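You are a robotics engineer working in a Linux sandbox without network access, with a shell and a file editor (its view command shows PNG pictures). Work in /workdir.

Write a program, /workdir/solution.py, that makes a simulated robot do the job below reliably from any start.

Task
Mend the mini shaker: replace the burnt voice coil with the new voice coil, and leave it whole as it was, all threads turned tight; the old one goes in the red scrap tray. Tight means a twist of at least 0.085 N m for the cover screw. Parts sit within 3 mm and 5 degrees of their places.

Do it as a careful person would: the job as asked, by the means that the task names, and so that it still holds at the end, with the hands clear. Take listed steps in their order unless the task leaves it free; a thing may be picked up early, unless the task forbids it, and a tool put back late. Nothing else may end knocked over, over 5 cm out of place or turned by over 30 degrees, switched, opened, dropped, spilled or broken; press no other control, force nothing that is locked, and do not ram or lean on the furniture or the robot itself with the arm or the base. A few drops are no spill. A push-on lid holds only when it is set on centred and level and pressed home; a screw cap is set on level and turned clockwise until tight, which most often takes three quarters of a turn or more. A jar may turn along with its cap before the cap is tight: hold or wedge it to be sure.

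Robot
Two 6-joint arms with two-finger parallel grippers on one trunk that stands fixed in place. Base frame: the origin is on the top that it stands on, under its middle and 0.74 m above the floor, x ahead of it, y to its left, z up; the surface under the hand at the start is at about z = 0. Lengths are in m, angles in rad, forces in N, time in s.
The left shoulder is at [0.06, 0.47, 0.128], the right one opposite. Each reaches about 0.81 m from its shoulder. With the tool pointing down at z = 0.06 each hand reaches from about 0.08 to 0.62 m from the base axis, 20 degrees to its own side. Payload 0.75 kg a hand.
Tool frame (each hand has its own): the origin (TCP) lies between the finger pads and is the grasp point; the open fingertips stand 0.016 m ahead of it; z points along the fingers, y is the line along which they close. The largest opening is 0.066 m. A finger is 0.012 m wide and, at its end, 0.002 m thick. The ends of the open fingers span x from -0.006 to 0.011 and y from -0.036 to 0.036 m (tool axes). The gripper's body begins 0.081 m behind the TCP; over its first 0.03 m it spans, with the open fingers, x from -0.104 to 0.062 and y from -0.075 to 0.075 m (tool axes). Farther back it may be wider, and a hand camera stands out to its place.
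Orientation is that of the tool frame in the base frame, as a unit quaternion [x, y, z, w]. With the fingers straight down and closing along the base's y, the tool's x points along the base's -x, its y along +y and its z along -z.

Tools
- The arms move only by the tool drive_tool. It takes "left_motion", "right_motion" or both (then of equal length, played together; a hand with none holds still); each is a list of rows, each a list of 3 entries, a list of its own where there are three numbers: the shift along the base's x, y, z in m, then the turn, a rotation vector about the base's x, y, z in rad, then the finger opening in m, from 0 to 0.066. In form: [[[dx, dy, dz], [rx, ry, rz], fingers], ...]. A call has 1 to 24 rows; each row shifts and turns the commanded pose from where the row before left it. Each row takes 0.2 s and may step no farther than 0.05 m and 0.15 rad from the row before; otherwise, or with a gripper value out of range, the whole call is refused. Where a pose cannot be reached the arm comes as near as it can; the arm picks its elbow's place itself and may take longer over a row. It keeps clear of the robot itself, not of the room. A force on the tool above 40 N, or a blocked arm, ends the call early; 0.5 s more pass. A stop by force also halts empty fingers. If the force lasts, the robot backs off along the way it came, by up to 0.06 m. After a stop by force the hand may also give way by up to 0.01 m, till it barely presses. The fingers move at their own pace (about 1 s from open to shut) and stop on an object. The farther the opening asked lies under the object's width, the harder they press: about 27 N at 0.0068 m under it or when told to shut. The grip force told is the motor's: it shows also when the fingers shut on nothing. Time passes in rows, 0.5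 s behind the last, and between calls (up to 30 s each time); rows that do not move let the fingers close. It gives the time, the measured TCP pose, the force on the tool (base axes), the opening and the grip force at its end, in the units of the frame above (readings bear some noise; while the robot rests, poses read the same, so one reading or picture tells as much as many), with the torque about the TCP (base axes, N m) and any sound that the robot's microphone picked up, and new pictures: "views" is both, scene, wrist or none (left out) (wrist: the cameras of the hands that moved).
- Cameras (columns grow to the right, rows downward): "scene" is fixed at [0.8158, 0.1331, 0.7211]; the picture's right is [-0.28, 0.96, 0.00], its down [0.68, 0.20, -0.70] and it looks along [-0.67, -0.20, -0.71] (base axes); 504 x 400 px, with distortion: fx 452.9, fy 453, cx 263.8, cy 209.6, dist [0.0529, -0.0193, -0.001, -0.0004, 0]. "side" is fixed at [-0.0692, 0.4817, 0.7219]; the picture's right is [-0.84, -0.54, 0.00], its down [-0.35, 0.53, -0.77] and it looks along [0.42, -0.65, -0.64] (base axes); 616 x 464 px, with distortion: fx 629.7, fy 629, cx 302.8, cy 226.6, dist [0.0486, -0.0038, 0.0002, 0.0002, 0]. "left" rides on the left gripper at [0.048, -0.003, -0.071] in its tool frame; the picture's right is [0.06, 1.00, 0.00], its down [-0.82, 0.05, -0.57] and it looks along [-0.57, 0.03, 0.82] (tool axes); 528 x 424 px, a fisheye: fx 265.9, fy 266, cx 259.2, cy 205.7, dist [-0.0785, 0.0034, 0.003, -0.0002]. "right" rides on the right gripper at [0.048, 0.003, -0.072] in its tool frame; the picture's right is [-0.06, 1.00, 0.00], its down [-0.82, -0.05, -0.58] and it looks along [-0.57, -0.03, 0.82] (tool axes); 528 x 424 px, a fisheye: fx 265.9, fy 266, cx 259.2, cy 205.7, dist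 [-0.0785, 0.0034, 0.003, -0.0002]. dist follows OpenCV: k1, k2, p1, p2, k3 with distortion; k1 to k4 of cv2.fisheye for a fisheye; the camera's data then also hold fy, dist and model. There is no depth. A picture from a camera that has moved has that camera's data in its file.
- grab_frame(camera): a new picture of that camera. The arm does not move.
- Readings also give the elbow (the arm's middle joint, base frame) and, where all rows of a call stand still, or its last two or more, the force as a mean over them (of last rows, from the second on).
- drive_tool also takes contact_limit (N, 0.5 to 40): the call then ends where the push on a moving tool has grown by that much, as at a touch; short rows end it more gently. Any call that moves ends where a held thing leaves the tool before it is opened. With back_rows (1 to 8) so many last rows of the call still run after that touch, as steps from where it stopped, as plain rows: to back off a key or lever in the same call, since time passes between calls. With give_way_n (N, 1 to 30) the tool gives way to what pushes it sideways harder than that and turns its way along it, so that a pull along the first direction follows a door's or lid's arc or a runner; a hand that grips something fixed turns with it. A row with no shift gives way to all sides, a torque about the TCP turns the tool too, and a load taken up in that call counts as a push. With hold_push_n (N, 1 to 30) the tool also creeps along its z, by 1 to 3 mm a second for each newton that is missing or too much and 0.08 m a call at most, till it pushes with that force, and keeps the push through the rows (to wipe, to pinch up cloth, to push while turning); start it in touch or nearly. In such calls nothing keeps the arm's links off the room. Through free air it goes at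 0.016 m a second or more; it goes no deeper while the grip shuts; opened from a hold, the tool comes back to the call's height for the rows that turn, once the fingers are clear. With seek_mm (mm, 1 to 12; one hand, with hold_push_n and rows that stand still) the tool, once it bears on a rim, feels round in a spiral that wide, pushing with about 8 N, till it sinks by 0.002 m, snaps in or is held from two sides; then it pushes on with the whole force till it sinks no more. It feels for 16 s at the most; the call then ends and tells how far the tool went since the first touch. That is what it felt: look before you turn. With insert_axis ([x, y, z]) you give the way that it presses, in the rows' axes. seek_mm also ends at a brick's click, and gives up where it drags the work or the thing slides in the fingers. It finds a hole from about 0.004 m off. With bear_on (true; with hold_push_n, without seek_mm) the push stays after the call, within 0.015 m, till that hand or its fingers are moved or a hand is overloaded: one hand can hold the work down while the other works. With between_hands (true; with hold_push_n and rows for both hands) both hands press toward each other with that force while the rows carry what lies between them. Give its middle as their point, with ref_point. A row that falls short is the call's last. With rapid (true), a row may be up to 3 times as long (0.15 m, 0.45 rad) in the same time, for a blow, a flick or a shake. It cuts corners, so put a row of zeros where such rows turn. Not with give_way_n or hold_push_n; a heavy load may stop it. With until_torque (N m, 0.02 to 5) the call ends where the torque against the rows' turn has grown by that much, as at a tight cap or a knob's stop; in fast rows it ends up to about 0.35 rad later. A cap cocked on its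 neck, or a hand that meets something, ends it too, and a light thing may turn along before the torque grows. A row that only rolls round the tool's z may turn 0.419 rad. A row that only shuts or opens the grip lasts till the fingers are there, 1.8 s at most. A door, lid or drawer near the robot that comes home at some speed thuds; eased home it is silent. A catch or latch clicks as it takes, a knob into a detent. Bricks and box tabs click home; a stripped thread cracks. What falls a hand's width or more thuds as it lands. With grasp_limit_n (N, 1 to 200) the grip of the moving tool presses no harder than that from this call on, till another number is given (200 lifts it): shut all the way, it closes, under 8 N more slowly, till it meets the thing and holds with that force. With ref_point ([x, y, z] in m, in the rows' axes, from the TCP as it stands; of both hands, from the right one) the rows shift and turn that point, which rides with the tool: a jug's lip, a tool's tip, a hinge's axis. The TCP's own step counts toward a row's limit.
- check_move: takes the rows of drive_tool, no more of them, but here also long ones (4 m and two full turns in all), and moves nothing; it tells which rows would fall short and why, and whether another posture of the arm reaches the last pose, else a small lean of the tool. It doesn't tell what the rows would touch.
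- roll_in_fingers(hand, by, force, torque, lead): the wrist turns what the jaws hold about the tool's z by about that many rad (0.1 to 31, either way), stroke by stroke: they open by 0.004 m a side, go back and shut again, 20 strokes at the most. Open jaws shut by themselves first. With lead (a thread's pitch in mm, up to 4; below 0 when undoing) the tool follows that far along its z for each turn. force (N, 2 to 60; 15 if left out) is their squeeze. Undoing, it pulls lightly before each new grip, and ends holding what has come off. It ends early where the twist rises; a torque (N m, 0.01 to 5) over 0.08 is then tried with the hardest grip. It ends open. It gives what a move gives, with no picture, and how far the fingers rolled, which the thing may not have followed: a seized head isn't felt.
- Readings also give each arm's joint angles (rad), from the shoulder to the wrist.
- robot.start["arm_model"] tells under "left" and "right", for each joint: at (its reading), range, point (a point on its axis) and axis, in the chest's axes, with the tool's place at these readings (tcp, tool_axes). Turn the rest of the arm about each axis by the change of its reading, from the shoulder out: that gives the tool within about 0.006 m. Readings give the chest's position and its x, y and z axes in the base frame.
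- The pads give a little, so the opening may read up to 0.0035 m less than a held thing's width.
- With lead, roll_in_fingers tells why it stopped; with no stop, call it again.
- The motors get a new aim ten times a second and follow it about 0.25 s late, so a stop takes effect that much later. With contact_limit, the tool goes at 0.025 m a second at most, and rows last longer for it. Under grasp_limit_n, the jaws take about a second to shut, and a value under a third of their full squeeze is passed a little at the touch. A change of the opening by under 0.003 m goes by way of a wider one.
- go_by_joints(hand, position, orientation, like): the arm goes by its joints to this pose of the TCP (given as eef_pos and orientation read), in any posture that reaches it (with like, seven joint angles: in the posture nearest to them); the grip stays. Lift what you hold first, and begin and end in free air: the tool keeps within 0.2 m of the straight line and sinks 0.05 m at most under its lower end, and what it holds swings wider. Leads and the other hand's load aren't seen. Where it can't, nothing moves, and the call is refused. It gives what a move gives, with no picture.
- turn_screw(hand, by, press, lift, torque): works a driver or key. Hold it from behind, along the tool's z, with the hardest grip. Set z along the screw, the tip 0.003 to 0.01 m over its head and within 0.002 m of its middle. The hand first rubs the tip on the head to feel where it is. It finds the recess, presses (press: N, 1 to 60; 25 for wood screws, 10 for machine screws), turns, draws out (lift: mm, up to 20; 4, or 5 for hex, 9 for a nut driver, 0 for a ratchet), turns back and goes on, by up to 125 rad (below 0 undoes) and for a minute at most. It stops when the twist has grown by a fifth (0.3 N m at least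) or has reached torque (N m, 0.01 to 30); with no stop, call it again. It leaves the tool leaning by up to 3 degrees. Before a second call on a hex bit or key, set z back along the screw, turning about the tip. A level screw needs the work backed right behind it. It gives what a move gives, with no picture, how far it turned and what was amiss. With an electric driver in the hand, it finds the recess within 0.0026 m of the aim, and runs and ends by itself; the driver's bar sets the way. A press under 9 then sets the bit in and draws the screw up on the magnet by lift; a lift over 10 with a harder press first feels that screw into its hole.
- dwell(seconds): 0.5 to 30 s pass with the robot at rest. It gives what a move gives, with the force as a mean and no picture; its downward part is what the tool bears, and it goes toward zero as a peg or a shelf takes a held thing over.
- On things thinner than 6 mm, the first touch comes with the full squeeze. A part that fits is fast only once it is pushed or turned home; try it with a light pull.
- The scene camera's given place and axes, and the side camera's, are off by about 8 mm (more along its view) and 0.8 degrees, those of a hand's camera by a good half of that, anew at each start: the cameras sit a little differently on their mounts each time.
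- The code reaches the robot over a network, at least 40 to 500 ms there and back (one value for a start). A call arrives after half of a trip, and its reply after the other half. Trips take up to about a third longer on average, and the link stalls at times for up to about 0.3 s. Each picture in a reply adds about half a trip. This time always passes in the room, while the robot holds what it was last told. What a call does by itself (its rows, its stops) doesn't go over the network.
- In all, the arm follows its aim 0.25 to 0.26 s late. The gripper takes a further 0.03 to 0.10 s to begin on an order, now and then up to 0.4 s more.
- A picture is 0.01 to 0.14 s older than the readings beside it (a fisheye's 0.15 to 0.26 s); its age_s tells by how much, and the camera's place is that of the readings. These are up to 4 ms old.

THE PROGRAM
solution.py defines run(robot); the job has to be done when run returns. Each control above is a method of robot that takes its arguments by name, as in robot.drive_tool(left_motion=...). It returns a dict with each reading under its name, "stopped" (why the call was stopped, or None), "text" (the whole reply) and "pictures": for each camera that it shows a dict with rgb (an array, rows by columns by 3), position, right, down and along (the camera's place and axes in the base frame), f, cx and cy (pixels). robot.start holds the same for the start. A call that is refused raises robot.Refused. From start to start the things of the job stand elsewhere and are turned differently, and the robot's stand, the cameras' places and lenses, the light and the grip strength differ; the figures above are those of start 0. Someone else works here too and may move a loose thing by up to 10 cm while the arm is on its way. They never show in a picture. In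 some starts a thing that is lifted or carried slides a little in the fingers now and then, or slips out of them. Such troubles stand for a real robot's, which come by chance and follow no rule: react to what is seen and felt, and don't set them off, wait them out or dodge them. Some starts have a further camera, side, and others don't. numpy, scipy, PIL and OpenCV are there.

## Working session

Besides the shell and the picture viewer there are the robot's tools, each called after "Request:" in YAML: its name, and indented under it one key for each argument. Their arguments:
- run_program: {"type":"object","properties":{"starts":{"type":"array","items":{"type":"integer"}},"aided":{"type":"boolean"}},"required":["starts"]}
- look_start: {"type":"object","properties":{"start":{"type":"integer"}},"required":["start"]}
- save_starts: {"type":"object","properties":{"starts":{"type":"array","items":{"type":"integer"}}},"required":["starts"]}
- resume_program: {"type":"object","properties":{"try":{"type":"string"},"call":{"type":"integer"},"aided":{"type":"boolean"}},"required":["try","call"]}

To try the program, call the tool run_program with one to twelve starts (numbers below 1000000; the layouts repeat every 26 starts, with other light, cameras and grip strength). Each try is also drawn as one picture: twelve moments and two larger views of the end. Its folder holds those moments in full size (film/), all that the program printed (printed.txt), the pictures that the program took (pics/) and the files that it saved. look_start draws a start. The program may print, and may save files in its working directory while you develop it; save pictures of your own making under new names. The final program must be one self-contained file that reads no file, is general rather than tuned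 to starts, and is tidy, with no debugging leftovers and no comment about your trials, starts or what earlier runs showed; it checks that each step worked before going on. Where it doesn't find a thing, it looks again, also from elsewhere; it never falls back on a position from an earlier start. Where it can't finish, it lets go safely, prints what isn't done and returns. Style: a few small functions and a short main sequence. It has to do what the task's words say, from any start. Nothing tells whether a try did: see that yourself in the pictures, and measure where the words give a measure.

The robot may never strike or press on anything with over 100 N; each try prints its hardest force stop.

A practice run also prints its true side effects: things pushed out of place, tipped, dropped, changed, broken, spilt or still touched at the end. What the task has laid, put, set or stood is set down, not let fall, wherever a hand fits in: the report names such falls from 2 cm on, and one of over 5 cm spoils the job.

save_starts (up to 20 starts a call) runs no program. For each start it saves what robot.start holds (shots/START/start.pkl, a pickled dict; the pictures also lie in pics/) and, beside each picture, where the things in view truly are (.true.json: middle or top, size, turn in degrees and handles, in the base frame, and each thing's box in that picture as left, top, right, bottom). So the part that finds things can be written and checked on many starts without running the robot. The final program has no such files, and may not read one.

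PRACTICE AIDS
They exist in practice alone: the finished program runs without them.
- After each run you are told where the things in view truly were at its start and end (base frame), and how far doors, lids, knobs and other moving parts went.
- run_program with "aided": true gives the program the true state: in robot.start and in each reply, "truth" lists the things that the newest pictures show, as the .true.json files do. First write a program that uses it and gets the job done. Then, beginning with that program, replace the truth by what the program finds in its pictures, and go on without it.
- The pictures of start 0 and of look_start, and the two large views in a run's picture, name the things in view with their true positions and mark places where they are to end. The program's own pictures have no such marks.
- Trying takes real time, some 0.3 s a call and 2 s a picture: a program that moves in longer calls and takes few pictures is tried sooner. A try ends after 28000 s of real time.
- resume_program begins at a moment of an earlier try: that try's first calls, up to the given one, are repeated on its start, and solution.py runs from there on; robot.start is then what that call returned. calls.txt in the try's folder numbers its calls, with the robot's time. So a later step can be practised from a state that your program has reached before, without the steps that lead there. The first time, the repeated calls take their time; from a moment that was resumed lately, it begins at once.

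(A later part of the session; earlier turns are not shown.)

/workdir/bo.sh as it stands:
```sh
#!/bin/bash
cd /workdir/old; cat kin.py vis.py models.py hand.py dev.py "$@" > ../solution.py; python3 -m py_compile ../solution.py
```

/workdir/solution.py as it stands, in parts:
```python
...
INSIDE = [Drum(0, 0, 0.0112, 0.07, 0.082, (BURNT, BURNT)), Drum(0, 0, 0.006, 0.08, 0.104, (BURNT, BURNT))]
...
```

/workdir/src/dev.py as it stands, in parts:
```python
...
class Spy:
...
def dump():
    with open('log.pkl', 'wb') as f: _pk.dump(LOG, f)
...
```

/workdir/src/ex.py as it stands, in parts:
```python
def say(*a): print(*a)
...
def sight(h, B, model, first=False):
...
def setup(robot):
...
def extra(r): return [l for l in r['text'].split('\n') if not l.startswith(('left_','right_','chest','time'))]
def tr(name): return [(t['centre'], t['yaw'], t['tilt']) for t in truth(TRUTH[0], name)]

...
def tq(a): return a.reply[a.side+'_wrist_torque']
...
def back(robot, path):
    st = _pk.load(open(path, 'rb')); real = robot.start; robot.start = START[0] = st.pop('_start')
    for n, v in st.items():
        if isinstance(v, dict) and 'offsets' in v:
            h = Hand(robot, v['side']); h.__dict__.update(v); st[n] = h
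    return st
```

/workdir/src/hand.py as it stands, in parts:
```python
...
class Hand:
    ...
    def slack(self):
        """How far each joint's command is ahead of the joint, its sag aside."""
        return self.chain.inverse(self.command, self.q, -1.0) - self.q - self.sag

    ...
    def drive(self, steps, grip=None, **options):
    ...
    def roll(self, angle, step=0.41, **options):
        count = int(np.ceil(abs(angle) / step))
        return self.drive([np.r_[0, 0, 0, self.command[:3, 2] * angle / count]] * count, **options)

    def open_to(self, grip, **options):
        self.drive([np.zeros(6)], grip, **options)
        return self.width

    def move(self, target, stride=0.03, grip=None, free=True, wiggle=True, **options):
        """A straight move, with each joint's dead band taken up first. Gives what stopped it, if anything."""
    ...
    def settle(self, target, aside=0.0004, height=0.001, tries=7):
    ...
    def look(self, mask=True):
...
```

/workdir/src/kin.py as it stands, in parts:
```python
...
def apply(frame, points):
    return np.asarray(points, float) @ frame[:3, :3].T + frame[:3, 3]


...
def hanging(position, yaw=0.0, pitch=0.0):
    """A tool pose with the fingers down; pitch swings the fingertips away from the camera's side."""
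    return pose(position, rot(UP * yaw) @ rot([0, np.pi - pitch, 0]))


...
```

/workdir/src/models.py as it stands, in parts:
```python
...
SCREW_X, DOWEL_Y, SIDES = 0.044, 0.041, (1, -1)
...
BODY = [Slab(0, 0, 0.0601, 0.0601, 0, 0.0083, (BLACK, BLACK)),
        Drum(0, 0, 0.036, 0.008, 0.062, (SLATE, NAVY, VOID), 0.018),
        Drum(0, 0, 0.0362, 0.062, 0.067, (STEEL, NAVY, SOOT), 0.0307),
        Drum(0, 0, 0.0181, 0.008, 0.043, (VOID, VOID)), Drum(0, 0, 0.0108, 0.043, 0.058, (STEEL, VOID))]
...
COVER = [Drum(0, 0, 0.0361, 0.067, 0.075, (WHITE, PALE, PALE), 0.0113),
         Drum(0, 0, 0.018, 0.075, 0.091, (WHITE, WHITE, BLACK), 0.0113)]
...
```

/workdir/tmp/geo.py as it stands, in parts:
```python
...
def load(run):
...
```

Request:
resume_program:
  try: "015_start4"
  call: 375
  aided: true

```text
start 4: the program ran to its end; ended at 850 s after 213 calls; force stops 0; side effects: none; picture: runs/016_start4/film.png
truly, at the start (base frame, m): mini shaker body middle [0.286, -0.109, 0.038], turned -123.0 degrees; new voice coil middle [0.375, -0.261, 0.031], turned -23.0 degrees; flexure ring middle [0.286, -0.109, 0.072], turned -123.0 degrees; shaker cover middle [0.286, -0.109, 0.079], turned -123.0 degrees; cover screw middle [0.31, -0.072, 0.07], turned -123.0 degrees; cover screw middle [0.262, -0.146, 0.07], turned -123.0 degrees; burnt voice coil middle [0.286, -0.109, 0.074], turned -123.0 degrees; red scrap tray top [0.365, 0.165, 0.004], turned -121.0 degrees; red scrap tray middle [0.365, 0.165, 0.015], turned -121.0 degrees; t-handle hex key middle [0.376, -0.424, 0.059], turned 14.0 degrees; spares board middle [0.347, -0.39, 0.02], turned -76.0 degrees; shaker leaflet middle [0.587, -0.033, 0.133], turned -82.0 degrees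; orange t-shirt middle [0.621, -0.427, 0.03], its own corners (two of the hem, then the upper outer ends) [[0.589, -0.438, 0.009], [0.614, -0.445, 0.001], [0.679, -0.513, 0.001], [0.594, -0.327, 0.002]], the middle of its top edge [0.664, -0.41, 0.002], 22% lying open; red shop towel middle [0.62, 0.306, 0.023], its own corners [[0.692, 0.294, 0.011], [0.677, 0.224, 0.001], [0.648, 0.249, 0.02], [0.576, 0.405, 0.001]], 21% lying open; blue shop towel middle [0.35, 0.438, 0.016], its own corners [[0.361, 0.476, 0.001], [0.429, 0.432, 0.019], [0.403, 0.453, 0.019], [0.229, 0.484, 0.001]], 29% lying open; red lead middle [0.462, -0.571, 0.003]
truly, at the end (base frame, m): mini shaker body middle [0.351, -0.088, 0.038], turned -4.0 degrees; new voice coil middle [0.351, -0.088, 0.074], turned 130.0 degrees; flexure ring middle [0.35, -0.088, 0.072], turned -5.0 degrees; shaker cover middle [0.351, -0.088, 0.079], turned -4.0 degrees; cover screw middle [0.307, -0.085, 0.07], turned -153.0 degrees; cover screw middle [0.395, -0.091, 0.07], turned -154.0 degrees; burnt voice coil middle [0.423, -0.141, 0.031], turned -143.0 degrees; red scrap tray top [0.365, 0.165, 0.004], turned -121.0 degrees; blue shop towel middle [0.35, 0.438, 0.016], its own corners [[0.361, 0.476, 0.001], [0.429, 0.432, 0.019], [0.403, 0.453, 0.019], [0.229, 0.484, 0.001]], 29% lying open; shaker leaflet middle [0.587, -0.033, 0.133], turned -82.0 degrees; red scrap tray middle [0.365, 0.165, 0.015], turned -121.0 degrees; spares board middle [0.347, -0.39, 0.02], turned -76.0 degrees; t-handle hex key middle [0.376, -0.424, 0.059], turned 14.0 degrees; red shop towel middle [0.62, 0.306, 0.023], its own corners [[0.692, 0.294, 0.011], [0.677, 0.224, 0.001], [0.648, 0.249, 0.02], [0.576, 0.405,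 0.001]], 21% lying open
 in row 4 (right hand): the held thing left the tool; the commanded pose is now the measured one ['stopped in row 4 (right hand): the held thing left the tool; the commanded pose is now the measured one']
     [([0.309, -0.077, 0.076], 102.0, 0), ([0.259, -0.149, 0.07], 85.0, 0)]
  sight share 0.97 [-0.92  4.31  0.14  0.14  0.43  2.14]
  sight share 0.77 [ 1.23  0.35  0.46  0.27 -0.44 -0.12]
-1 0 w 0.0085 0.0078 q -2.62 2.77 [0.26, -0.05, -0.04] [-0.1, -0.04, 0.06] [5.3 7.5 3.6] None []
     [([0.309, -0.077, 0.076], 172.0, 0), ([0.259, -0.149, 0.07], 85.0, 0)]
-1 1 w 0.0078 0.0078 q -2.62 2.77 [0.17, -0.12, 0.03] [-0.18, 0.16, -0.01] [4.3 7.  3.1] None []
     [([0.309, -0.077, 0.075], -128.0, 0), ([0.259, -0.149, 0.07], 85.0, 0)]
-1 2 w 0.0085 0.0085 q -2.62 2.77 [-0.14, 0.09, -0.04] [-0.34, 0.13, 0.01] [5.2 9.9 3.4] None []
     [([0.309, -0.077, 0.074], -72.0, 0), ([0.259, -0.149, 0.07], 85.0, 0)]
-1 3 w 0.0085 0.0085 q -2.62 2.77 [-0.31, 0.07, -0.02] [-0.33, 0.09, 0.05] [4.4 7.7 1.6] None []
     [([0.309, -0.077, 0.073], -15.0, 0), ([0.258, -0.149, 0.07], 85.0, 0)]
-1 4 w 0.0078 0.0078 q -2.61 2.77 [0.08, -0.04, -0.01] [-0.33, 0.16, 0.01] [ 7.2 10.9  2.1] None []
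     [([0.309, -0.077, 0.072], 52.0, 0), ([0.258, -0.149, 0.07], 85.0, 0)]
-1 5 w 0.0081 0.0078 q -2.62 2.76 [0.24, -0.14, 0.0] [-0.43, 0.1, 0.06] [4.3 7.4 5.2] None []
     [([0.309, -0.077, 0.071], 112.0, 0), ([0.258, -0.149, 0.07], 85.0, 0)]
-1 6 w 0.0085 0.0085 q -2.62 2.76 [0.09, -0.17, 0.08] [-0.07, -0.07, 0.08] [2.1 2.7 2. ] None []
     [([0.309, -0.077, 0.071], 166.0, 0), ([0.258, -0.149, 0.07], 85.0, 0)]
-1 7 w 0.0081 0.0 q -2.61 0.92 [0.15, -0.01, -0.02] [0.24, -0.07, 0.01] [-0.2  0.  -0.1] stopped in row 10 (right hand): the held thing left the tool; the commanded pose is now the measured one ['stopped in row 10 (right hand): the held thing left the tool; the commanded pose is now the measured one']
     [([0.31, -0.077, 0.07], 86.0, 0), ([0.259, -0.149, 0.07], 85.0, 0)]
-1 8 w 0.0089 0.0089 q -2.62 2.77 [-0.24, 0.2, -0.01] [0.22, -0.12, 0.1] [-5.5 -9.7 -0.2] None []
     [([0.31, -0.077, 0.07], 84.0, 0), ([0.259, -0.149, 0.07], 85.0, 0)]
-1 9 w 0.0089 0.0089 q -2.62 2.77 [0.15, -0.08, -0.02] [0.16, -0.31, 0.17] [-2.5 -8.3  0.1] None []
     [([0.31, -0.077, 0.07], 83.0, 0), ([0.259, -0.149, 0.07], 85.0, 0)]
-1 10 w 0.0089 0.0089 q -2.62 2.77 [-0.18, 0.17, -0.07] [0.35, -0.11, 0.03] [-4.  -8.8 -0.1] None []
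     [([0.31, -0.077, 0.07], 81.0, 0), ([0.259, -0.149, 0.07], 85.0, 0)]
```

```bash
cd /workdir && cut -c1-230 runs/016_start4/printed.txt | sed 's/stopped in row/ST/; s/; the commanded pose is now the measured one.*//' | head -60
```

```text
  sight share 0.77 [ 0.67 -0.51  0.46 -0.3   0.11  0.32]
  sight share 0.96 [ 0.71  0.91 -0.57  0.13 -0.54 -0.07]
1 0 w 0.0081 0.0081 q -2.65 2.74 [-0.23, 0.2, -0.02] [0.24, -0.12, 0.0] [-0.8 -2.   4.5] None []
     [([0.31, -0.073, 0.076], 105.0, 0), ([0.262, -0.147, 0.076], 175.0, 0)]
1 1 w 0.0078 0.0078 q -2.65 2.74 [-0.21, 0.21, -0.04] [0.03, 0.06, -0.02] [3.  4.7 0.7] None []
     [([0.31, -0.073, 0.076], 105.0, 0), ([0.262, -0.147, 0.075], -126.0, 0)]
1 2 w 0.0085 0.0085 q -2.65 2.74 [-0.12, 0.15, -0.03] [0.2, -0.19, 0.08] [ 0.1 -0.1  0.2] None []
     [([0.309, -0.073, 0.076], 104.0, 0), ([0.261, -0.147, 0.074], -73.0, 0)]
1 3 w 0.0089 0.0085 q -2.64 2.75 [-0.24, 0.15, -0.07] [-0.18, 0.1, -0.02] [4.4 5.6 0. ] None []
     [([0.309, -0.074, 0.076], 104.0, 0), ([0.261, -0.147, 0.073], -17.0, 0)]
1 4 w 0.0085 0.0078 q -2.65 2.74 [-0.08, 0.11, 0.01] [-0.17, -0.1, 0.08] [1.3 1.3 0.2] None []
     [([0.309, -0.074, 0.076], 104.0, 0), ([0.261, -0.148, 0.072], 53.0, 0)]
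1 5 w 0.0078 0.0078 q -2.66 2.74 [-0.05, -0.1, 0.0] [-0.24, -0.02, -0.02] [1.6 4.  0.1] None []
     [([0.309, -0.074, 0.076], 104.0, 0), ([0.261, -0.148, 0.071], 113.0, 0)]
1 6 w 0.0085 0.0085 q -2.65 2.73 [0.25, -0.12, 0.02] [0.05, -0.03, 0.01] [-5.1 -9.3 -0.4] None []
     [([0.309, -0.074, 0.076], 104.0, 0), ([0.261, -0.148, 0.071], 166.0, 0)]
1 7 w 0.0089 0.0078 q -2.64 0.19 [-0.2, 0.11, -0.05] [-0.24, 0.2, 0.0] [0.6 1.  3.9] ST 10 (right hand): the torque grew by the amount asked
     [([0.309, -0.074, 0.076], 104.0, 0), ([0.261, -0.148, 0.07], 87.0, 0)]
1 8 w 0.0089 0.0 q -2.65 -1.68 [-0.21, 0.17, -0.11] [0.05, -0.13, 0.07] [-1.3 -1.9 -0.3] ST 4 (right hand): the held thing left the tool
     [([0.309, -0.075, 0.076], 104.0, 0), ([0.26, -0.148, 0.07], 87.0, 0)]
1 9 w 0.0085 0.0 q -2.65 -1.55 [-0.28, 0.19, -0.02] [-0.27, 0.03, 0.04] [0.1 1.4 0.2] ST 5 (right hand): the held thing left the tool
     [([0.309, -0.075, 0.076], 103.0, 0), ([0.26, -0.148, 0.07], 86.0, 0)]
1 10 w 0.0081 0.0 q -2.65 -2.06 [-0.11, 0.06, 0.03] [0.21, -0.24, 0.1] [-0.8 -0.8 -0.4] ST 4 (right hand): the held thing left the tool
     [([0.309, -0.077, 0.076], 102.0, 0), ([0.259, -0.149, 0.07], 85.0, 0)]
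  sight share 0.97 [-0.92  4.31  0.14  0.14  0.43  2.14]
  sight share 0.77 [ 1.23  0.35  0.46  0.27 -0.44 -0.12]
-1 0 w 0.0085 0.0078 q -2.62 2.77 [0.26, -0.05, -0.04] [-0.1, -0.04, 0.06] [5.3 7.5 3.6] None []
     [([0.309, -0.077, 0.076], 172.0, 0), ([0.259, -0.149, 0.07], 85.0, 0)]
-1 1 w 0.0078 0.0078 q -2.62 2.77 [0.17, -0.12, 0.03] [-0.18, 0.16, -0.01] [4.3 7.  3.1] None []
     [([0.309, -0.077, 0.075], -128.0, 0), ([0.259, -0.149, 0.07], 85.0, 0)]
-1 2 w 0.0085 0.0085 q -2.62 2.77 [-0.14, 0.09, -0.04] [-0.34, 0.13, 0.01] [5.2 9.9 3.4] None []
     [([0.309, -0.077, 0.074], -72.0, 0), ([0.259, -0.149, 0.07], 85.0, 0)]
-1 3 w 0.0085 0.0085 q -2.62 2.77 [-0.31, 0.07, -0.02] [-0.33, 0.09, 0.05] [4.4 7.7 1.6] None []
     [([0.309, -0.077, 0.073], -15.0, 0), ([0.258, -0.149, 0.07], 85.0, 0)]
-1 4 w 0.0078 0.0078 q -2.61 2.77 [0.08, -0.04, -0.01] [-0.33, 0.16, 0.01] [ 7.2 10.9  2.1] None []
     [([0.309, -0.077, 0.072], 52.0, 0), ([0.258, -0.149, 0.07], 85.0, 0)]
-1 5 w 0.0081 0.0078 q -2.62 2.76 [0.24, -0.14, 0.0] [-0.43, 0.1, 0.06] [4.3 7.4 5.2] None []
     [([0.309, -0.077, 0.071], 112.0, 0), ([0.258, -0.149, 0.07], 85.0, 0)]
-1 6 w 0.0085 0.0085 q -2.62 2.76 [0.09, -0.17, 0.08] [-0.07, -0.07, 0.08] [2.1 2.7 2. ] None []
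     [([0.309, -0.077, 0.071], 166.0, 0), ([0.258, -0.149, 0.07], 85.0, 0)]
-1 7 w 0.0081 0.0 q -2.61 0.92 [0.15, -0.01, -0.02] [0.24, -0.07, 0.01] [-0.2  0.  -0.1] ST 10 (right hand): the held thing left the tool
     [([0.31, -0.077, 0.07], 86.0, 0), ([0.259, -0.149, 0.07], 85.0, 0)]
-1 8 w 0.0089 0.0089 q -2.62 2.77 [-0.24, 0.2, -0.01] [0.22, -0.12, 0.1] [-5.5 -9.7 -0.2] None []
     [([0.31, -0.077, 0.07], 84.0, 0), ([0.259, -0.149, 0.07], 85.0, 0)]
-1 9 w 0.0089 0.0089 q -2.62 2.77 [0.15, -0.08, -0.02] [0.16, -0.31, 0.17] [-2.5 -8.3  0.1] None []
     [([0.31, -0.077, 0.07], 83.0, 0), ([0.259, -0.149, 0.07], 85.0, 0)]
-1 10 w 0.0089 0.0089 q -2.62 2.77 [-0.18, 0.17, -0.07] [0.35, -0.11, 0.03] [-4.  -8.8 -0.1] None []
     [([0.31, -0.077, 0.07], 81.0, 0), ([0.259, -0.149, 0.07], 85.0, 0)]
```

View /workdir/runs/016_start4/film.png

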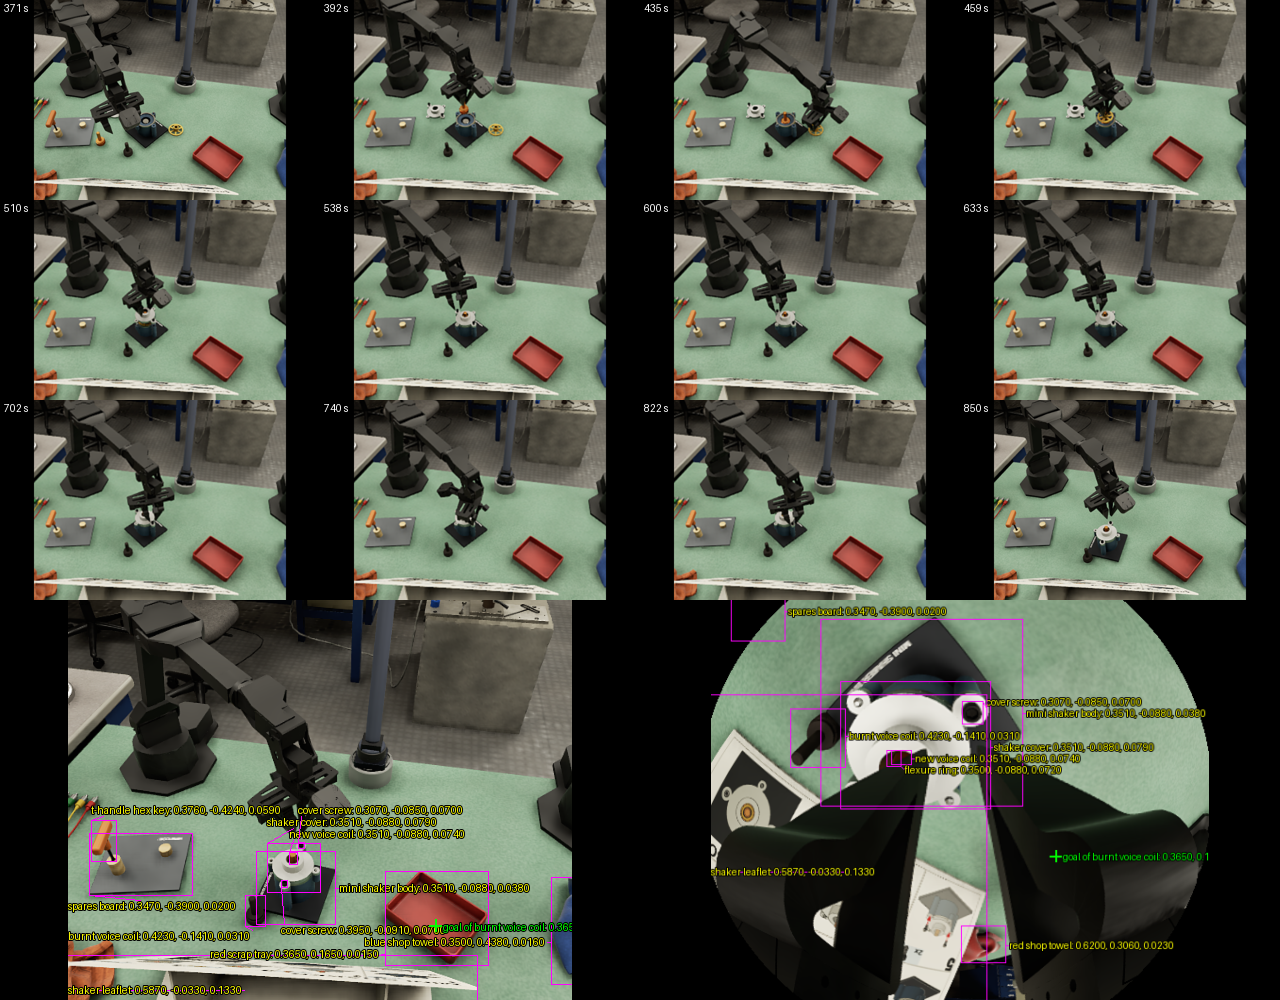

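```bash
cd /workdir && python3 - <<'E'
import pickle, numpy as np
L=pickle.load(open('runs/016_start4/log.pkl','rb'))
C=[e for e in L if e['name'] not in ('note','start')]
for e in C[-16:]:
    r=e['reply']
    if e['name']=='drive_tool':
        m=e['args']['right_motion']
        print(e['n'], r['time'], len(m), np.round(np.sum([x[0] for x in m],0),4), np.round(np.sum([x[1] for x in m],0),2), m[0][2], '| w',r['right_gripper_width'], r['right_gripper_force'], r['right_eef_pos'], r['right_joint angles'][-1], r['right_contact_force'], r['right_wrist_torque'], r['stopped'])
    else: print(e['n'], e['name'], [(t['centre'],t['yaw']) for t in r['truth'] if t['name']=='mini shaker body'])
print(C[-3]['reply']['text'])
for e in C:
    if 'truth' in e['reply']:
        t=[(t['centre'],t['yaw']) for t in e['reply']['truth'] if t['name']=='mini shaker body']
        print(e['n'],t[0] if t else None,end='; ')
E
ls runs/016_start4/film
```

```text
198 822.2 3 [ 0.0009  0.0016 -0.0036] [-0.  0. -0.] 0.018 | w 0.0178 0.1 [0.3062, -0.0711, 0.0912] -2.62 [0.5, -0.4, -2.2] [0.19, -0.05, 0.01] None
199 823.1 1 [0. 0. 0.] [0. 0. 0.] 0.0 | w 0.0089 28.9 [0.3071, -0.0724, 0.0913] -2.621 [-1.1, -2.6, 0.8] [0.15, -0.08, -0.02] None
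200 827.7 14 [0. 0. 0.] [ 0.42  0.18 -5.38] 0.0 | w 0.0089 28.6 [0.3083, -0.0739, 0.0916] 2.77 [-2.5, -8.3, 0.1] [0.16, -0.31, 0.17] None
201 828.7 1 [0. 0. 0.] [0. 0. 0.] 0.018 | w 0.0178 0.1 [0.3062, -0.0724, 0.0932] 2.784 [-3.0, -5.0, -0.3] [-0.03, 0.07, -0.03] None
202 grab_frame [([0.284, -0.113, 0.038], -126.0)]
203 832.2 14 [0. 0. 0.] [-0.42 -0.18  5.38] 0.018 | w 0.0178 0.0 [0.3067, -0.0718, 0.0956] -2.621 [-5.0, -7.6, -1.6] [0.24, 0.0, -0.01] None
204 833.6 4 [ 0.0007  0.0017 -0.003 ] [-0.01  0.   -0.01] 0.018 | w 0.0178 0.0 [0.3077, -0.0708, 0.0933] -2.613 [-5.2, -8.1, -1.7] [0.02, -0.04, 0.0] None
205 835.0 4 [-0.003  -0.003  -0.0051] [-0.01  0.01  0.  ] 0.018 | w 0.0178 0.1 [0.3061, -0.0704, 0.0913] -2.618 [0.8, 1.2, 2.5] [-0.08, -0.11, 0.04] None
206 836.2 3 [0.002  0.0013 0.0072] [ 0.01 -0.01 -0.  ] 0.018 | w 0.0178 0.0 [0.3063, -0.0707, 0.0912] -2.613 [2.8, 5.8, -0.5] [0.0, 0.12, -0.04] None
207 837.2 1 [0. 0. 0.] [0. 0. 0.] 0.0 | w 0.0089 28.8 [0.3076, -0.0722, 0.0914] -2.618 [2.9, 3.9, -0.5] [-0.18, 0.17, -0.07] None
208 841.7 14 [0. 0. 0.] [ 0.42  0.16 -5.38] 0.0 | w 0.0089 29.3 [0.3088, -0.0732, 0.0915] 2.77 [-4.0, -8.8, -0.1] [0.35, -0.11, 0.03] None
209 842.7 1 [0. 0. 0.] [0. 0. 0.] 0.018 | w 0.0178 0.1 [0.3061, -0.0717, 0.0916] 2.786 [-1.7, -4.2, -2.0] [0.13, 0.02, -0.01] None
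210 grab_frame [([0.284, -0.113, 0.038], -126.0)]
211 846.2 14 [0. 0. 0.] [-0.42 -0.16  5.39] 0.018 | w 0.0181 0.2 [0.3177, -0.0829, 0.091] -2.546 [-6.0, -14.7, -3.5] [0.19, -0.02, -0.69] None
212 847.8 5 [ 0.0122 -0.0106  0.0463] [ 0.01 -0.01 -0.1 ] 0.018 | w 0.0178 0.1 [0.3184, -0.0818, 0.1303] -2.555 [0.9, 0.3, -5.5] [0.27, -0.13, 0.01] None
213 849.8 7 [0. 0. 0.] [ 0.25  0.07 -2.69] 0.018 | w 0.0178 0.1 [0.3193, -0.0788, 0.1331] 0.133 [5.8, 10.4, 0.0] [-0.04, 0.16, 0.01] None
time: 846.2
left_eef_pos: [0.249, 0.4002, 0.2473]
left_orientation: [0.149, 0.989, 0.001, -0.006]
left_contact_force: [-0.8, -0.4, -0.5]
left_wrist_torque: [-0.04, 0.02, 0.0]
left_gripper_width: 0.0659
left_gripper_force: 0.1
left_joint angles: [0.353, -0.51, 0.0, 1.988, 0.0, 1.677, 0.054]
left_elbow: [-0.0289, 0.5031, 0.419]
right_eef_pos: [0.3177, -0.0829, 0.091]
right_orientation: [0.976, 0.217, 0.028, 0.018]
right_contact_force: [-6.0, -14.7, -3.5]
right_wrist_torque: [0.19, -0.02, -0.69]
right_gripper_width: 0.0181
right_gripper_force: 0.2
right_joint angles: [1.012, 0.415, 0.0, 1.456, -0.07, 1.258, -2.546]
right_elbow: [0.153, -0.321, 0.3789]
right joints allow a turn about the tool's z of: [5.585, -0.349]
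chest position: [-0.0001, -0.0001, 0.1279]
chest axes: [[1.0, 0.0, 0.0], [0.0, 1.0, 0.0], [0.0, 0.0, 1.0]]
1 ([0.286, -0.109, 0.038], -123.0); 2 ([0.286, -0.109, 0.038], -123.0); 3 ([0.286, -0.109, 0.038], -123.0); 4 ([0.286, -0.109, 0.038], -123.0); 5 ([0.286, -0.109, 0.038], -123.0); 6 ([0.286, -0.109, 0.038], -123.0); 7 ([0.286, -0.109, 0.038], -123.0); 8 ([0.286, -0.109, 0.038], -123.0); 9 ([0.286, -0.109, 0.038], -123.0); 10 ([0.286, -0.109, 0.038], -123.0); 11 ([0.286, -0.109, 0.038], -123.0); 12 ([0.286, -0.109, 0.038], -123.0); 13 ([0.286, -0.109, 0.038], -123.0); 14 ([0.286, -0.109, 0.038], -123.0); 15 ([0.286, -0.109, 0.038], -123.0); 16 ([0.286, -0.109, 0.038], -123.0); 17 ([0.286, -0.109, 0.038], -123.0); 18 ([0.286, -0.109, 0.038], -123.0); 19 ([0.286, -0.109, 0.038], -123.0); 20 ([0.286, -0.109, 0.038], -123.0); 21 ([0.286, -0.109, 0.038], -123.0); 22 ([0.286, -0.11, 0.038], -123.0); 23 ([0.286, -0.11, 0.038], -123.0); 24 ([0.286, -0.11, 0.038], -123.0); 25 ([0.286, -0.11, 0.038], -123.0); 26 ([0.286, -0.11, 0.038], -123.0); 27 ([0.286, -0.11, 0.038], -123.0); 28 ([0.286, -0.11, 0.038], -123.0); 29 ([0.286, -0.11, 0.038], -123.0); 30 ([0.286, -0.11, 0.038], -123.0); 31 ([0.286, -0.11, 0.038], -123.0); 32 ([0.286, -0.11, 0.038], -123.0); 33 ([0.286, -0.11, 0.038], -123.0); 34 ([0.286, -0.11, 0.038], -123.0); 35 ([0.286, -0.11, 0.038], -123.0); 36 ([0.286, -0.11, 0.038], -123.0); 37 ([0.286, -0.11, 0.038], -123.0); 38 ([0.286, -0.11, 0.038], -123.0); 39 ([0.286, -0.11, 0.038], -123.0); 40 ([0.286, -0.11, 0.038], -123.0); 41 ([0.285, -0.11, 0.038], -123.0); 42 ([0.285, -0.11, 0.038], -123.0); 43 ([0.285, -0.11, 0.038], -123.0); 44 ([0.285, -0.11, 0.038], -123.0); 45 ([0.285, -0.11, 0.038], -123.0); 46 ([0.285, -0.11, 0.038], -123.0); 47 ([0.285, -0.11, 0.038],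 -123.0); 48 ([0.285, -0.11, 0.038], -123.0); 49 ([0.285, -0.11, 0.038], -123.0); 50 ([0.285, -0.11, 0.038], -123.0); 51 ([0.285, -0.11, 0.038], -123.0); 52 ([0.285, -0.111, 0.038], -123.0); 53 ([0.285, -0.111, 0.038], -123.0); 54 ([0.285, -0.111, 0.038], -123.0); 55 ([0.285, -0.111, 0.038], -123.0); 56 ([0.285, -0.111, 0.038], -123.0); 57 ([0.285, -0.111, 0.038], -123.0); 58 ([0.285, -0.111, 0.038], -123.0); 59 ([0.285, -0.111, 0.038], -123.0); 60 ([0.285, -0.111, 0.038], -123.0); 61 ([0.285, -0.111, 0.038], -123.0); 62 ([0.285, -0.111, 0.038], -123.0); 63 ([0.285, -0.111, 0.038], -123.0); 64 ([0.285, -0.111, 0.038], -123.0); 65 ([0.285, -0.111, 0.038], -123.0); 66 ([0.285, -0.111, 0.038], -123.0); 67 ([0.285, -0.111, 0.038], -123.0); 68 ([0.285, -0.111, 0.038], -123.0); 69 ([0.285, -0.111, 0.038], -123.0); 70 ([0.285, -0.111, 0.038], -123.0); 71 ([0.285, -0.111, 0.038], -123.0); 72 ([0.285, -0.111, 0.038], -123.0); 73 ([0.285, -0.111, 0.038], -123.0); 74 ([0.285, -0.111, 0.038], -123.0); 75 ([0.285, -0.111, 0.038], -123.0); 76 ([0.285, -0.111, 0.038], -123.0); 77 ([0.285, -0.111, 0.038], -123.0); 78 ([0.285, -0.111, 0.038], -123.0); 79 ([0.285, -0.111, 0.038], -123.0); 80 ([0.285, -0.111, 0.038], -123.0); 81 ([0.285, -0.111, 0.038], -123.0); 82 ([0.285, -0.111, 0.038], -123.0); 83 ([0.285, -0.111, 0.038], -123.0); 84 ([0.285, -0.111, 0.038], -123.0); 85 ([0.285, -0.111, 0.038], -123.0); 86 ([0.285, -0.112, 0.038], -124.0); 87 ([0.285, -0.112, 0.038], -124.0); 88 ([0.285, -0.112, 0.038], -124.0); 89 ([0.285, -0.112, 0.038], -124.0); 90 ([0.285, -0.112, 0.038], -124.0); 91 ([0.285, -0.112, 0.038], -124.0); 92 ([0.285, -0.112, 0.038], -124.0); 93 ([0.285, -0.112, 0.038], -124.0); 94 ([0.285, -0.112, 0.038], -124.0); 95 ([0.285, -0.112, 0.038], -124.0); 96 ([0.284, -0.112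, 0.038], -124.0); 97 ([0.284, -0.112, 0.038], -124.0); 98 ([0.284, -0.112, 0.038], -124.0); 99 ([0.284, -0.112, 0.038], -124.0); 100 ([0.284, -0.112, 0.038], -124.0); 101 ([0.284, -0.112, 0.038], -124.0); 102 ([0.284, -0.112, 0.038], -124.0); 103 ([0.284, -0.112, 0.038], -124.0); 104 ([0.284, -0.112, 0.038], -124.0); 105 ([0.284, -0.112, 0.038], -124.0); 106 ([0.284, -0.112, 0.038], -124.0); 107 ([0.284, -0.112, 0.038], -124.0); 108 ([0.284, -0.113, 0.038], -125.0); 109 ([0.284, -0.113, 0.038], -125.0); 110 ([0.284, -0.113, 0.038], -125.0); 111 ([0.284, -0.113, 0.038], -125.0); 112 ([0.284, -0.113, 0.038], -125.0); 113 ([0.284, -0.113, 0.038], -125.0); 114 ([0.284, -0.113, 0.038], -125.0); 115 ([0.284, -0.113, 0.038], -125.0); 116 ([0.284, -0.113, 0.038], -125.0); 117 ([0.284, -0.113, 0.038], -125.0); 118 ([0.284, -0.113, 0.038], -125.0); 119 ([0.284, -0.113, 0.038], -125.0); 120 ([0.284, -0.113, 0.038], -125.0); 121 ([0.284, -0.113, 0.038], -125.0); 122 ([0.284, -0.113, 0.038], -125.0); 123 ([0.284, -0.113, 0.038], -125.0); 124 ([0.284, -0.113, 0.038], -125.0); 125 ([0.284, -0.113, 0.038], -125.0); 126 ([0.284, -0.113, 0.038], -125.0); 127 ([0.284, -0.113, 0.038], -125.0); 128 ([0.284, -0.113, 0.038], -125.0); 129 ([0.284, -0.113, 0.038], -125.0); 130 ([0.284, -0.113, 0.038], -125.0); 131 ([0.284, -0.113, 0.038], -125.0); 132 ([0.284, -0.113, 0.038], -125.0); 133 ([0.284, -0.113, 0.038], -125.0); 134 ([0.284, -0.113, 0.038], -125.0); 135 ([0.284, -0.113, 0.038], -125.0); 136 ([0.284, -0.113, 0.038], -125.0); 137 ([0.284, -0.113, 0.038], -125.0); 138 ([0.284, -0.113, 0.038], -125.0); 139 ([0.284, -0.113, 0.038], -125.0); 140 ([0.284, -0.113, 0.038], -125.0); 141 ([0.284, -0.113, 0.038], -125.0); 142 ([0.284, -0.113, 0.038], -125.0); 143 ([0.284, -0.113, 0.038], -125.0);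 144 ([0.284, -0.113, 0.038], -125.0); 145 ([0.284, -0.113, 0.038], -125.0); 146 ([0.284, -0.113, 0.038], -125.0); 147 ([0.284, -0.113, 0.038], -125.0); 148 ([0.284, -0.113, 0.038], -125.0); 149 ([0.284, -0.113, 0.038], -125.0); 150 ([0.284, -0.113, 0.038], -125.0); 151 ([0.284, -0.113, 0.038], -125.0); 152 ([0.284, -0.113, 0.038], -125.0); 153 ([0.284, -0.113, 0.038], -125.0); 154 ([0.284, -0.113, 0.038], -125.0); 155 ([0.284, -0.113, 0.038], -125.0); 156 ([0.284, -0.113, 0.038], -125.0); 157 ([0.284, -0.113, 0.038], -125.0); 158 ([0.284, -0.113, 0.038], -125.0); 159 ([0.284, -0.113, 0.038], -125.0); 160 ([0.284, -0.113, 0.038], -125.0); 161 ([0.284, -0.113, 0.038], -125.0); 162 ([0.284, -0.113, 0.038], -125.0); 163 ([0.284, -0.113, 0.038], -125.0); 164 ([0.284, -0.113, 0.038], -125.0); 165 ([0.284, -0.113, 0.038], -125.0); 166 ([0.284, -0.113, 0.038], -125.0); 167 ([0.284, -0.113, 0.038], -125.0); 168 ([0.284, -0.113, 0.038], -125.0); 169 ([0.284, -0.113, 0.038], -125.0); 170 ([0.284, -0.113, 0.038], -125.0); 171 ([0.284, -0.113, 0.038], -125.0); 172 ([0.284, -0.113, 0.038], -125.0); 173 ([0.284, -0.113, 0.038], -125.0); 174 ([0.284, -0.113, 0.038], -125.0); 175 ([0.284, -0.113, 0.038], -125.0); 176 ([0.284, -0.113, 0.038], -125.0); 177 ([0.284, -0.113, 0.038], -125.0); 178 ([0.284, -0.113, 0.038], -125.0); 179 ([0.284, -0.113, 0.038], -125.0); 180 ([0.284, -0.113, 0.038], -125.0); 181 ([0.284, -0.113, 0.038], -125.0); 182 ([0.284, -0.113, 0.038], -125.0); 183 ([0.284, -0.113, 0.038], -126.0); 184 ([0.284, -0.113, 0.038], -126.0); 185 ([0.284, -0.113, 0.038], -126.0); 186 ([0.284, -0.113, 0.038], -126.0); 187 ([0.284, -0.113, 0.038], -126.0); 188 ([0.284, -0.113, 0.038], -126.0); 189 ([0.284, -0.113, 0.038], -126.0); 190 ([0.284, -0.113, 0.038], -126.0); 191 ([0.284, -0.113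, 0.038], -126.0); 192 ([0.284, -0.113, 0.038], -126.0); 193 ([0.284, -0.113, 0.038], -126.0); 194 ([0.284, -0.113, 0.038], -126.0); 195 ([0.284, -0.113, 0.038], -126.0); 196 ([0.284, -0.113, 0.038], -126.0); 197 ([0.284, -0.113, 0.038], -126.0); 198 ([0.284, -0.113, 0.038], -126.0); 199 ([0.284, -0.113, 0.038], -126.0); 200 ([0.284, -0.113, 0.038], -126.0); 201 ([0.284, -0.113, 0.038], -126.0); 202 ([0.284, -0.113, 0.038], -126.0); 203 ([0.284, -0.113, 0.038], -126.0); 204 ([0.284, -0.113, 0.038], -126.0); 205 ([0.284, -0.113, 0.038], -126.0); 206 ([0.284, -0.113, 0.038], -126.0); 207 ([0.284, -0.113, 0.038], -126.0); 208 ([0.284, -0.113, 0.038], -126.0); 209 ([0.284, -0.113, 0.038], -126.0); 210 ([0.284, -0.113, 0.038], -126.0); 211 ([0.351, -0.087, 0.038], -5.0); 212 ([0.351, -0.088, 0.038], -4.0); 213 ([0.351, -0.088, 0.038], -4.0); 00_371s.png
01_392s.png
02_435s.png
03_459s.png
04_510s.png
05_538s.png
06_600s.png
07_633s.png
08_702s.png
09_740s.png
10_822s.png
11_850s.png
```

```bash
cd /workdir
cat > old/e10.py <<'E'
def rel(B):
    b = tr('mini shaker body')[0]; sc = tr('cover screw')
    return b[1], [(round(c[2]*1e3), y) for c, y, t in sc]
def steps(a, B, d, n):
    for k in range(n):
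        z = a.command[:3,2]
        st = a.drive([np.r_[0,0,0,z*d]] + [np.zeros(6)]*4)
        t = tq(a); sl = a.slack[5]; w = a.width; f = a.force; ex = extra(a.reply)[1:]
        a.look(); say('%.2f' % a.q[5], 'slack %.3f' % sl, 'tz %.2f' % t[2], 'w', w, f, rel(B), st or '', ex or '')
def run(robot):
    robot = Spy(robot)
    try:
        if robot.start['time'] < 1:
            a, o, B, hd = setup(robot); M = BODY+COVER+INSIDE
            P = apply(B, [SCREW_X, 0, 0])
            a.move(hanging(P+[0,0,.135], hd), grip=0.018); sight(a, B, M)
            T = hanging(P+[0,0,.105], hd); a.move(T); a.settle(T); sight(a, B, M)
            steps(a, B, .05, 3); steps(a, B, -.05, 3)
            T = hanging(P+[0,0,.0925], hd); a.settle(T, .0004, .0007); a.open_to(0); say('grip')
            steps(a, B, .03, 14); say('back'); steps(a, B, -.04, 24); say('on'); steps(a, B, .04, 24)
        else:
            S = back(robot, '/workdir/runs/015_start4/state_closed.pkl'); a,B,hd,yaw = S['a'],S['B'],S['hd'],S['yaw']; c = B[:3,3]
            M = BODY+COVER+INSIDE
            P = apply(B, [SCREW_X, 0, 0])
            y0 = hd + 2.7; rise = .006
            a.move(hanging(P+[0,0,.135], hd), grip=0.018); sight(a, B, M)
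            T = hanging(P+[0,0,.11], hd); a.move(T); a.roll(-2.7); T = hanging(P+[0,0,.11], y0); a.move(T); a.settle(T); sight(a, B, M)
            for k in range(7):
                T = hanging(P+[0,0,.093+rise], y0)
                a.settle(T, .0007, .001); w = a.open_to(0); a.roll(5.4); a.open_to(0.018); rise = max(rise-.00086, 0); a.roll(-5.4)
            T = hanging(P+[0,0,.0925], y0); a.settle(T, .0004, .0007); a.open_to(0); a.look(); say(rel(B))
            steps(a, B, .1, 8); steps(a, B, .04, 26)
    finally: dump()
E
./bo.sh ex.py e10.py
```

```text
(no output)
```

Request:
run_program:
  starts: [4]
  aided: true

```text
start 4: the program ran to its end; ended at 134 s after 151 calls; force stops 0; side effects: ms screw1 is still touched; picture: runs/017_start4/film.png
truly, at the start (base frame, m): mini shaker body middle [0.286, -0.109, 0.038], turned -123.0 degrees; new voice coil middle [0.375, -0.261, 0.031], turned -23.0 degrees; flexure ring middle [0.286, -0.109, 0.072], turned -123.0 degrees; shaker cover middle [0.286, -0.109, 0.079], turned -123.0 degrees; cover screw middle [0.31, -0.072, 0.07], turned -123.0 degrees; cover screw middle [0.262, -0.146, 0.07], turned -123.0 degrees; burnt voice coil middle [0.286, -0.109, 0.074], turned -123.0 degrees; red scrap tray top [0.365, 0.165, 0.004], turned -121.0 degrees; red scrap tray middle [0.365, 0.165, 0.015], turned -121.0 degrees; t-handle hex key middle [0.376, -0.424, 0.059], turned 14.0 degrees; spares board middle [0.347, -0.39, 0.02], turned -76.0 degrees; shaker leaflet middle [0.587, -0.033, 0.133], turned -82.0 degrees; orange t-shirt middle [0.621, -0.427, 0.03], its own corners (two of the hem, then the upper outer ends) [[0.589, -0.438, 0.009], [0.614, -0.445, 0.001], [0.679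, -0.513, 0.001], [0.594, -0.327, 0.002]], the middle of its top edge [0.664, -0.41, 0.002], 22% lying open; red shop towel middle [0.62, 0.306, 0.023], its own corners [[0.692, 0.294, 0.011], [0.677, 0.224, 0.001], [0.648, 0.249, 0.02], [0.576, 0.405, 0.001]], 21% lying open; blue shop towel middle [0.35, 0.438, 0.016], its own corners [[0.361, 0.476, 0.001], [0.429, 0.432, 0.019], [0.403, 0.453, 0.019], [0.229, 0.484, 0.001]], 29% lying open; red lead middle [0.462, -0.571, 0.003]
truly, at the end (base frame, m): mini shaker body middle [0.286, -0.109, 0.038], turned -123.0 degrees; new voice coil middle [0.375, -0.261, 0.031], turned -23.0 degrees; flexure ring middle [0.286, -0.109, 0.072], turned -123.0 degrees; shaker cover middle [0.286, -0.109, 0.079], turned -123.0 degrees; cover screw middle [0.31, -0.072, 0.07], turned -123.0 degrees; cover screw middle [0.262, -0.146, 0.07], turned -116.0 degrees; burnt voice coil middle [0.286, -0.109, 0.074], turned -123.0 degrees; red scrap tray top [0.365, 0.165, 0.004], turned -121.0 degrees; blue shop towel middle [0.35, 0.438, 0.016], its own corners [[0.361, 0.476, 0.001], [0.429, 0.432, 0.019], [0.403, 0.453, 0.019], [0.229, 0.484, 0.001]], 29% lying open; spares board middle [0.347, -0.39, 0.02], turned -76.0 degrees; t-handle hex key middle [0.376, -0.424, 0.059], turned 14.0 degrees; shaker leaflet middle [0.587, -0.033, 0.133], turned -82.0 degrees; red scrap tray middle [0.365, 0.165, 0.015], turned -121.0 degrees; red plug middle [0.219, -0.572, 0.007], turned 90.0 degrees; red shop towel middle [0.62, 0.306, 0.023], its own corners [[0.692, 0.294, 0.011], [0.677, 0.224, 0.001], [0.648, 0.249, 0.02], [0.576, 0.405, 0.001]], 21% lying open
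 -123.0), (71, -85.0)])  
-0.39 slack -0.001 tz -0.05 w 0.0089 [-1.  -3.1 -0.8] (-123.0, [(70, -123.0), (71, -83.0)])  
-0.44 slack 0.002 tz 0.08 w 0.0089 [-2.  -3.3  0.2] (-123.0, [(70, -123.0), (71, -80.0)])  
-0.48 slack 0.009 tz -0.01 w 0.0089 [ 1.9  1.1 -0.6] (-123.0, [(70, -123.0), (71, -78.0)])  
on
-0.45 slack 0.011 tz -0.03 w 0.0089 [2.  2.6 0.4] (-123.0, [(70, -123.0), (71, -80.0)])  
-0.40 slack 0.011 tz 0.05 w 0.0089 [-1.5 -3.3  0.1] (-123.0, [(70, -123.0), (71, -82.0)])  
-0.37 slack 0.013 tz 0.08 w 0.0089 [-1.5 -3.9 -0.4] (-123.0, [(70, -123.0), (71, -84.0)])  
-0.32 slack 0.005 tz 0.05 w 0.0089 [ 0.3 -0.1 -0.4] (-123.0, [(70, -123.0), (71, -86.0)])  
-0.28 slack 0.010 tz -0.03 w 0.0089 [ 3.   4.  -0.6] (-123.0, [(70, -123.0), (71, -88.0)])  
-0.24 slack 0.007 tz 0.07 w 0.0085 [-1.9 -4.2  0.6] (-123.0, [(70, -123.0), (71, -90.0)])  
-0.21 slack 0.014 tz 0.10 w 0.0085 [-3.1 -3.3  0.1] (-123.0, [(70, -123.0), (71, -91.0)])  
-0.16 slack 0.010 tz -0.04 w 0.0081 [ 0.2 -0.2  0.2] (-123.0, [(70, -123.0), (71, -91.0)])  
-0.13 slack 0.013 tz 0.11 w 0.0078 [-2.4 -3.3 -0.4] (-123.0, [(70, -123.0), (71, -85.0)])  
-0.08 slack 0.008 tz 0.03 w 0.0078 [2.  3.5 1.3] (-123.0, [(70, -123.0), (71, -86.0)])  
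-0.04 slack 0.004 tz -0.06 w 0.0078 [ 1.   0.3 -0.4] (-123.0, [(70, -123.0), (71, -88.0)])  
-0.01 slack 0.015 tz -0.02 w 0.0078 [ 0.9  0.3 -0.2] (-123.0, [(70, -123.0), (71, -90.0)])  
0.04 slack 0.009 tz -0.04 w 0.0078 [1.4 1.6 1.4] (-123.0, [(70, -123.0), (71, -92.0)])  
0.07 slack 0.011 tz 0.01 w 0.0078 [ 0.3 -0.3  0.5] (-123.0, [(70, -123.0), (71, -94.0)])  
0.12 slack 0.009 tz -0.03 w 0.0078 [1.  0.2 0.9] (-123.0, [(70, -123.0), (71, -96.0)])  
0.16 slack 0.009 tz 0.01 w 0.0078 [-1.2 -3.1 -0.2] (-123.0, [(70, -123.0), (71, -99.0)])  
0.20 slack 0.002 tz -0.04 w 0.0078 [ 0.1 -0.1 -0.3] (-123.0, [(70, -123.0), (71, -101.0)])  
0.23 slack 0.012 tz -0.06 w 0.0078 [3.  3.9 1.9] (-123.0, [(70, -123.0), (71, -103.0)])  
0.28 slack 0.007 tz -0.05 w 0.0078 [ 1.  -0.6 -0.1] (-123.0, [(70, -123.0), (70, -105.0)])  
0.32 slack 0.005 tz -0.04 w 0.0078 [2.5 2.7 2.5] (-123.0, [(70, -123.0), (70, -107.0)])  
0.35 slack 0.015 tz 0.08 w 0.0078 [-0.4 -1.9  0.1] (-123.0, [(70, -123.0), (70, -109.0)])  
0.39 slack 0.013 tz -0.01 w 0.0078 [2.8 3.6 2.8] (-123.0, [(70, -123.0), (70, -112.0)])  
0.43 slack 0.013 tz 0.07 w 0.0078 [ 0.6 -1.2 -0.1] (-123.0, [(70, -123.0), (70, -114.0)])  
0.47 slack 0.018 tz 0.08 w 0.0078 [1.6 1.6 0.6] (-123.0, [(70, -123.0), (70, -116.0)])
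```

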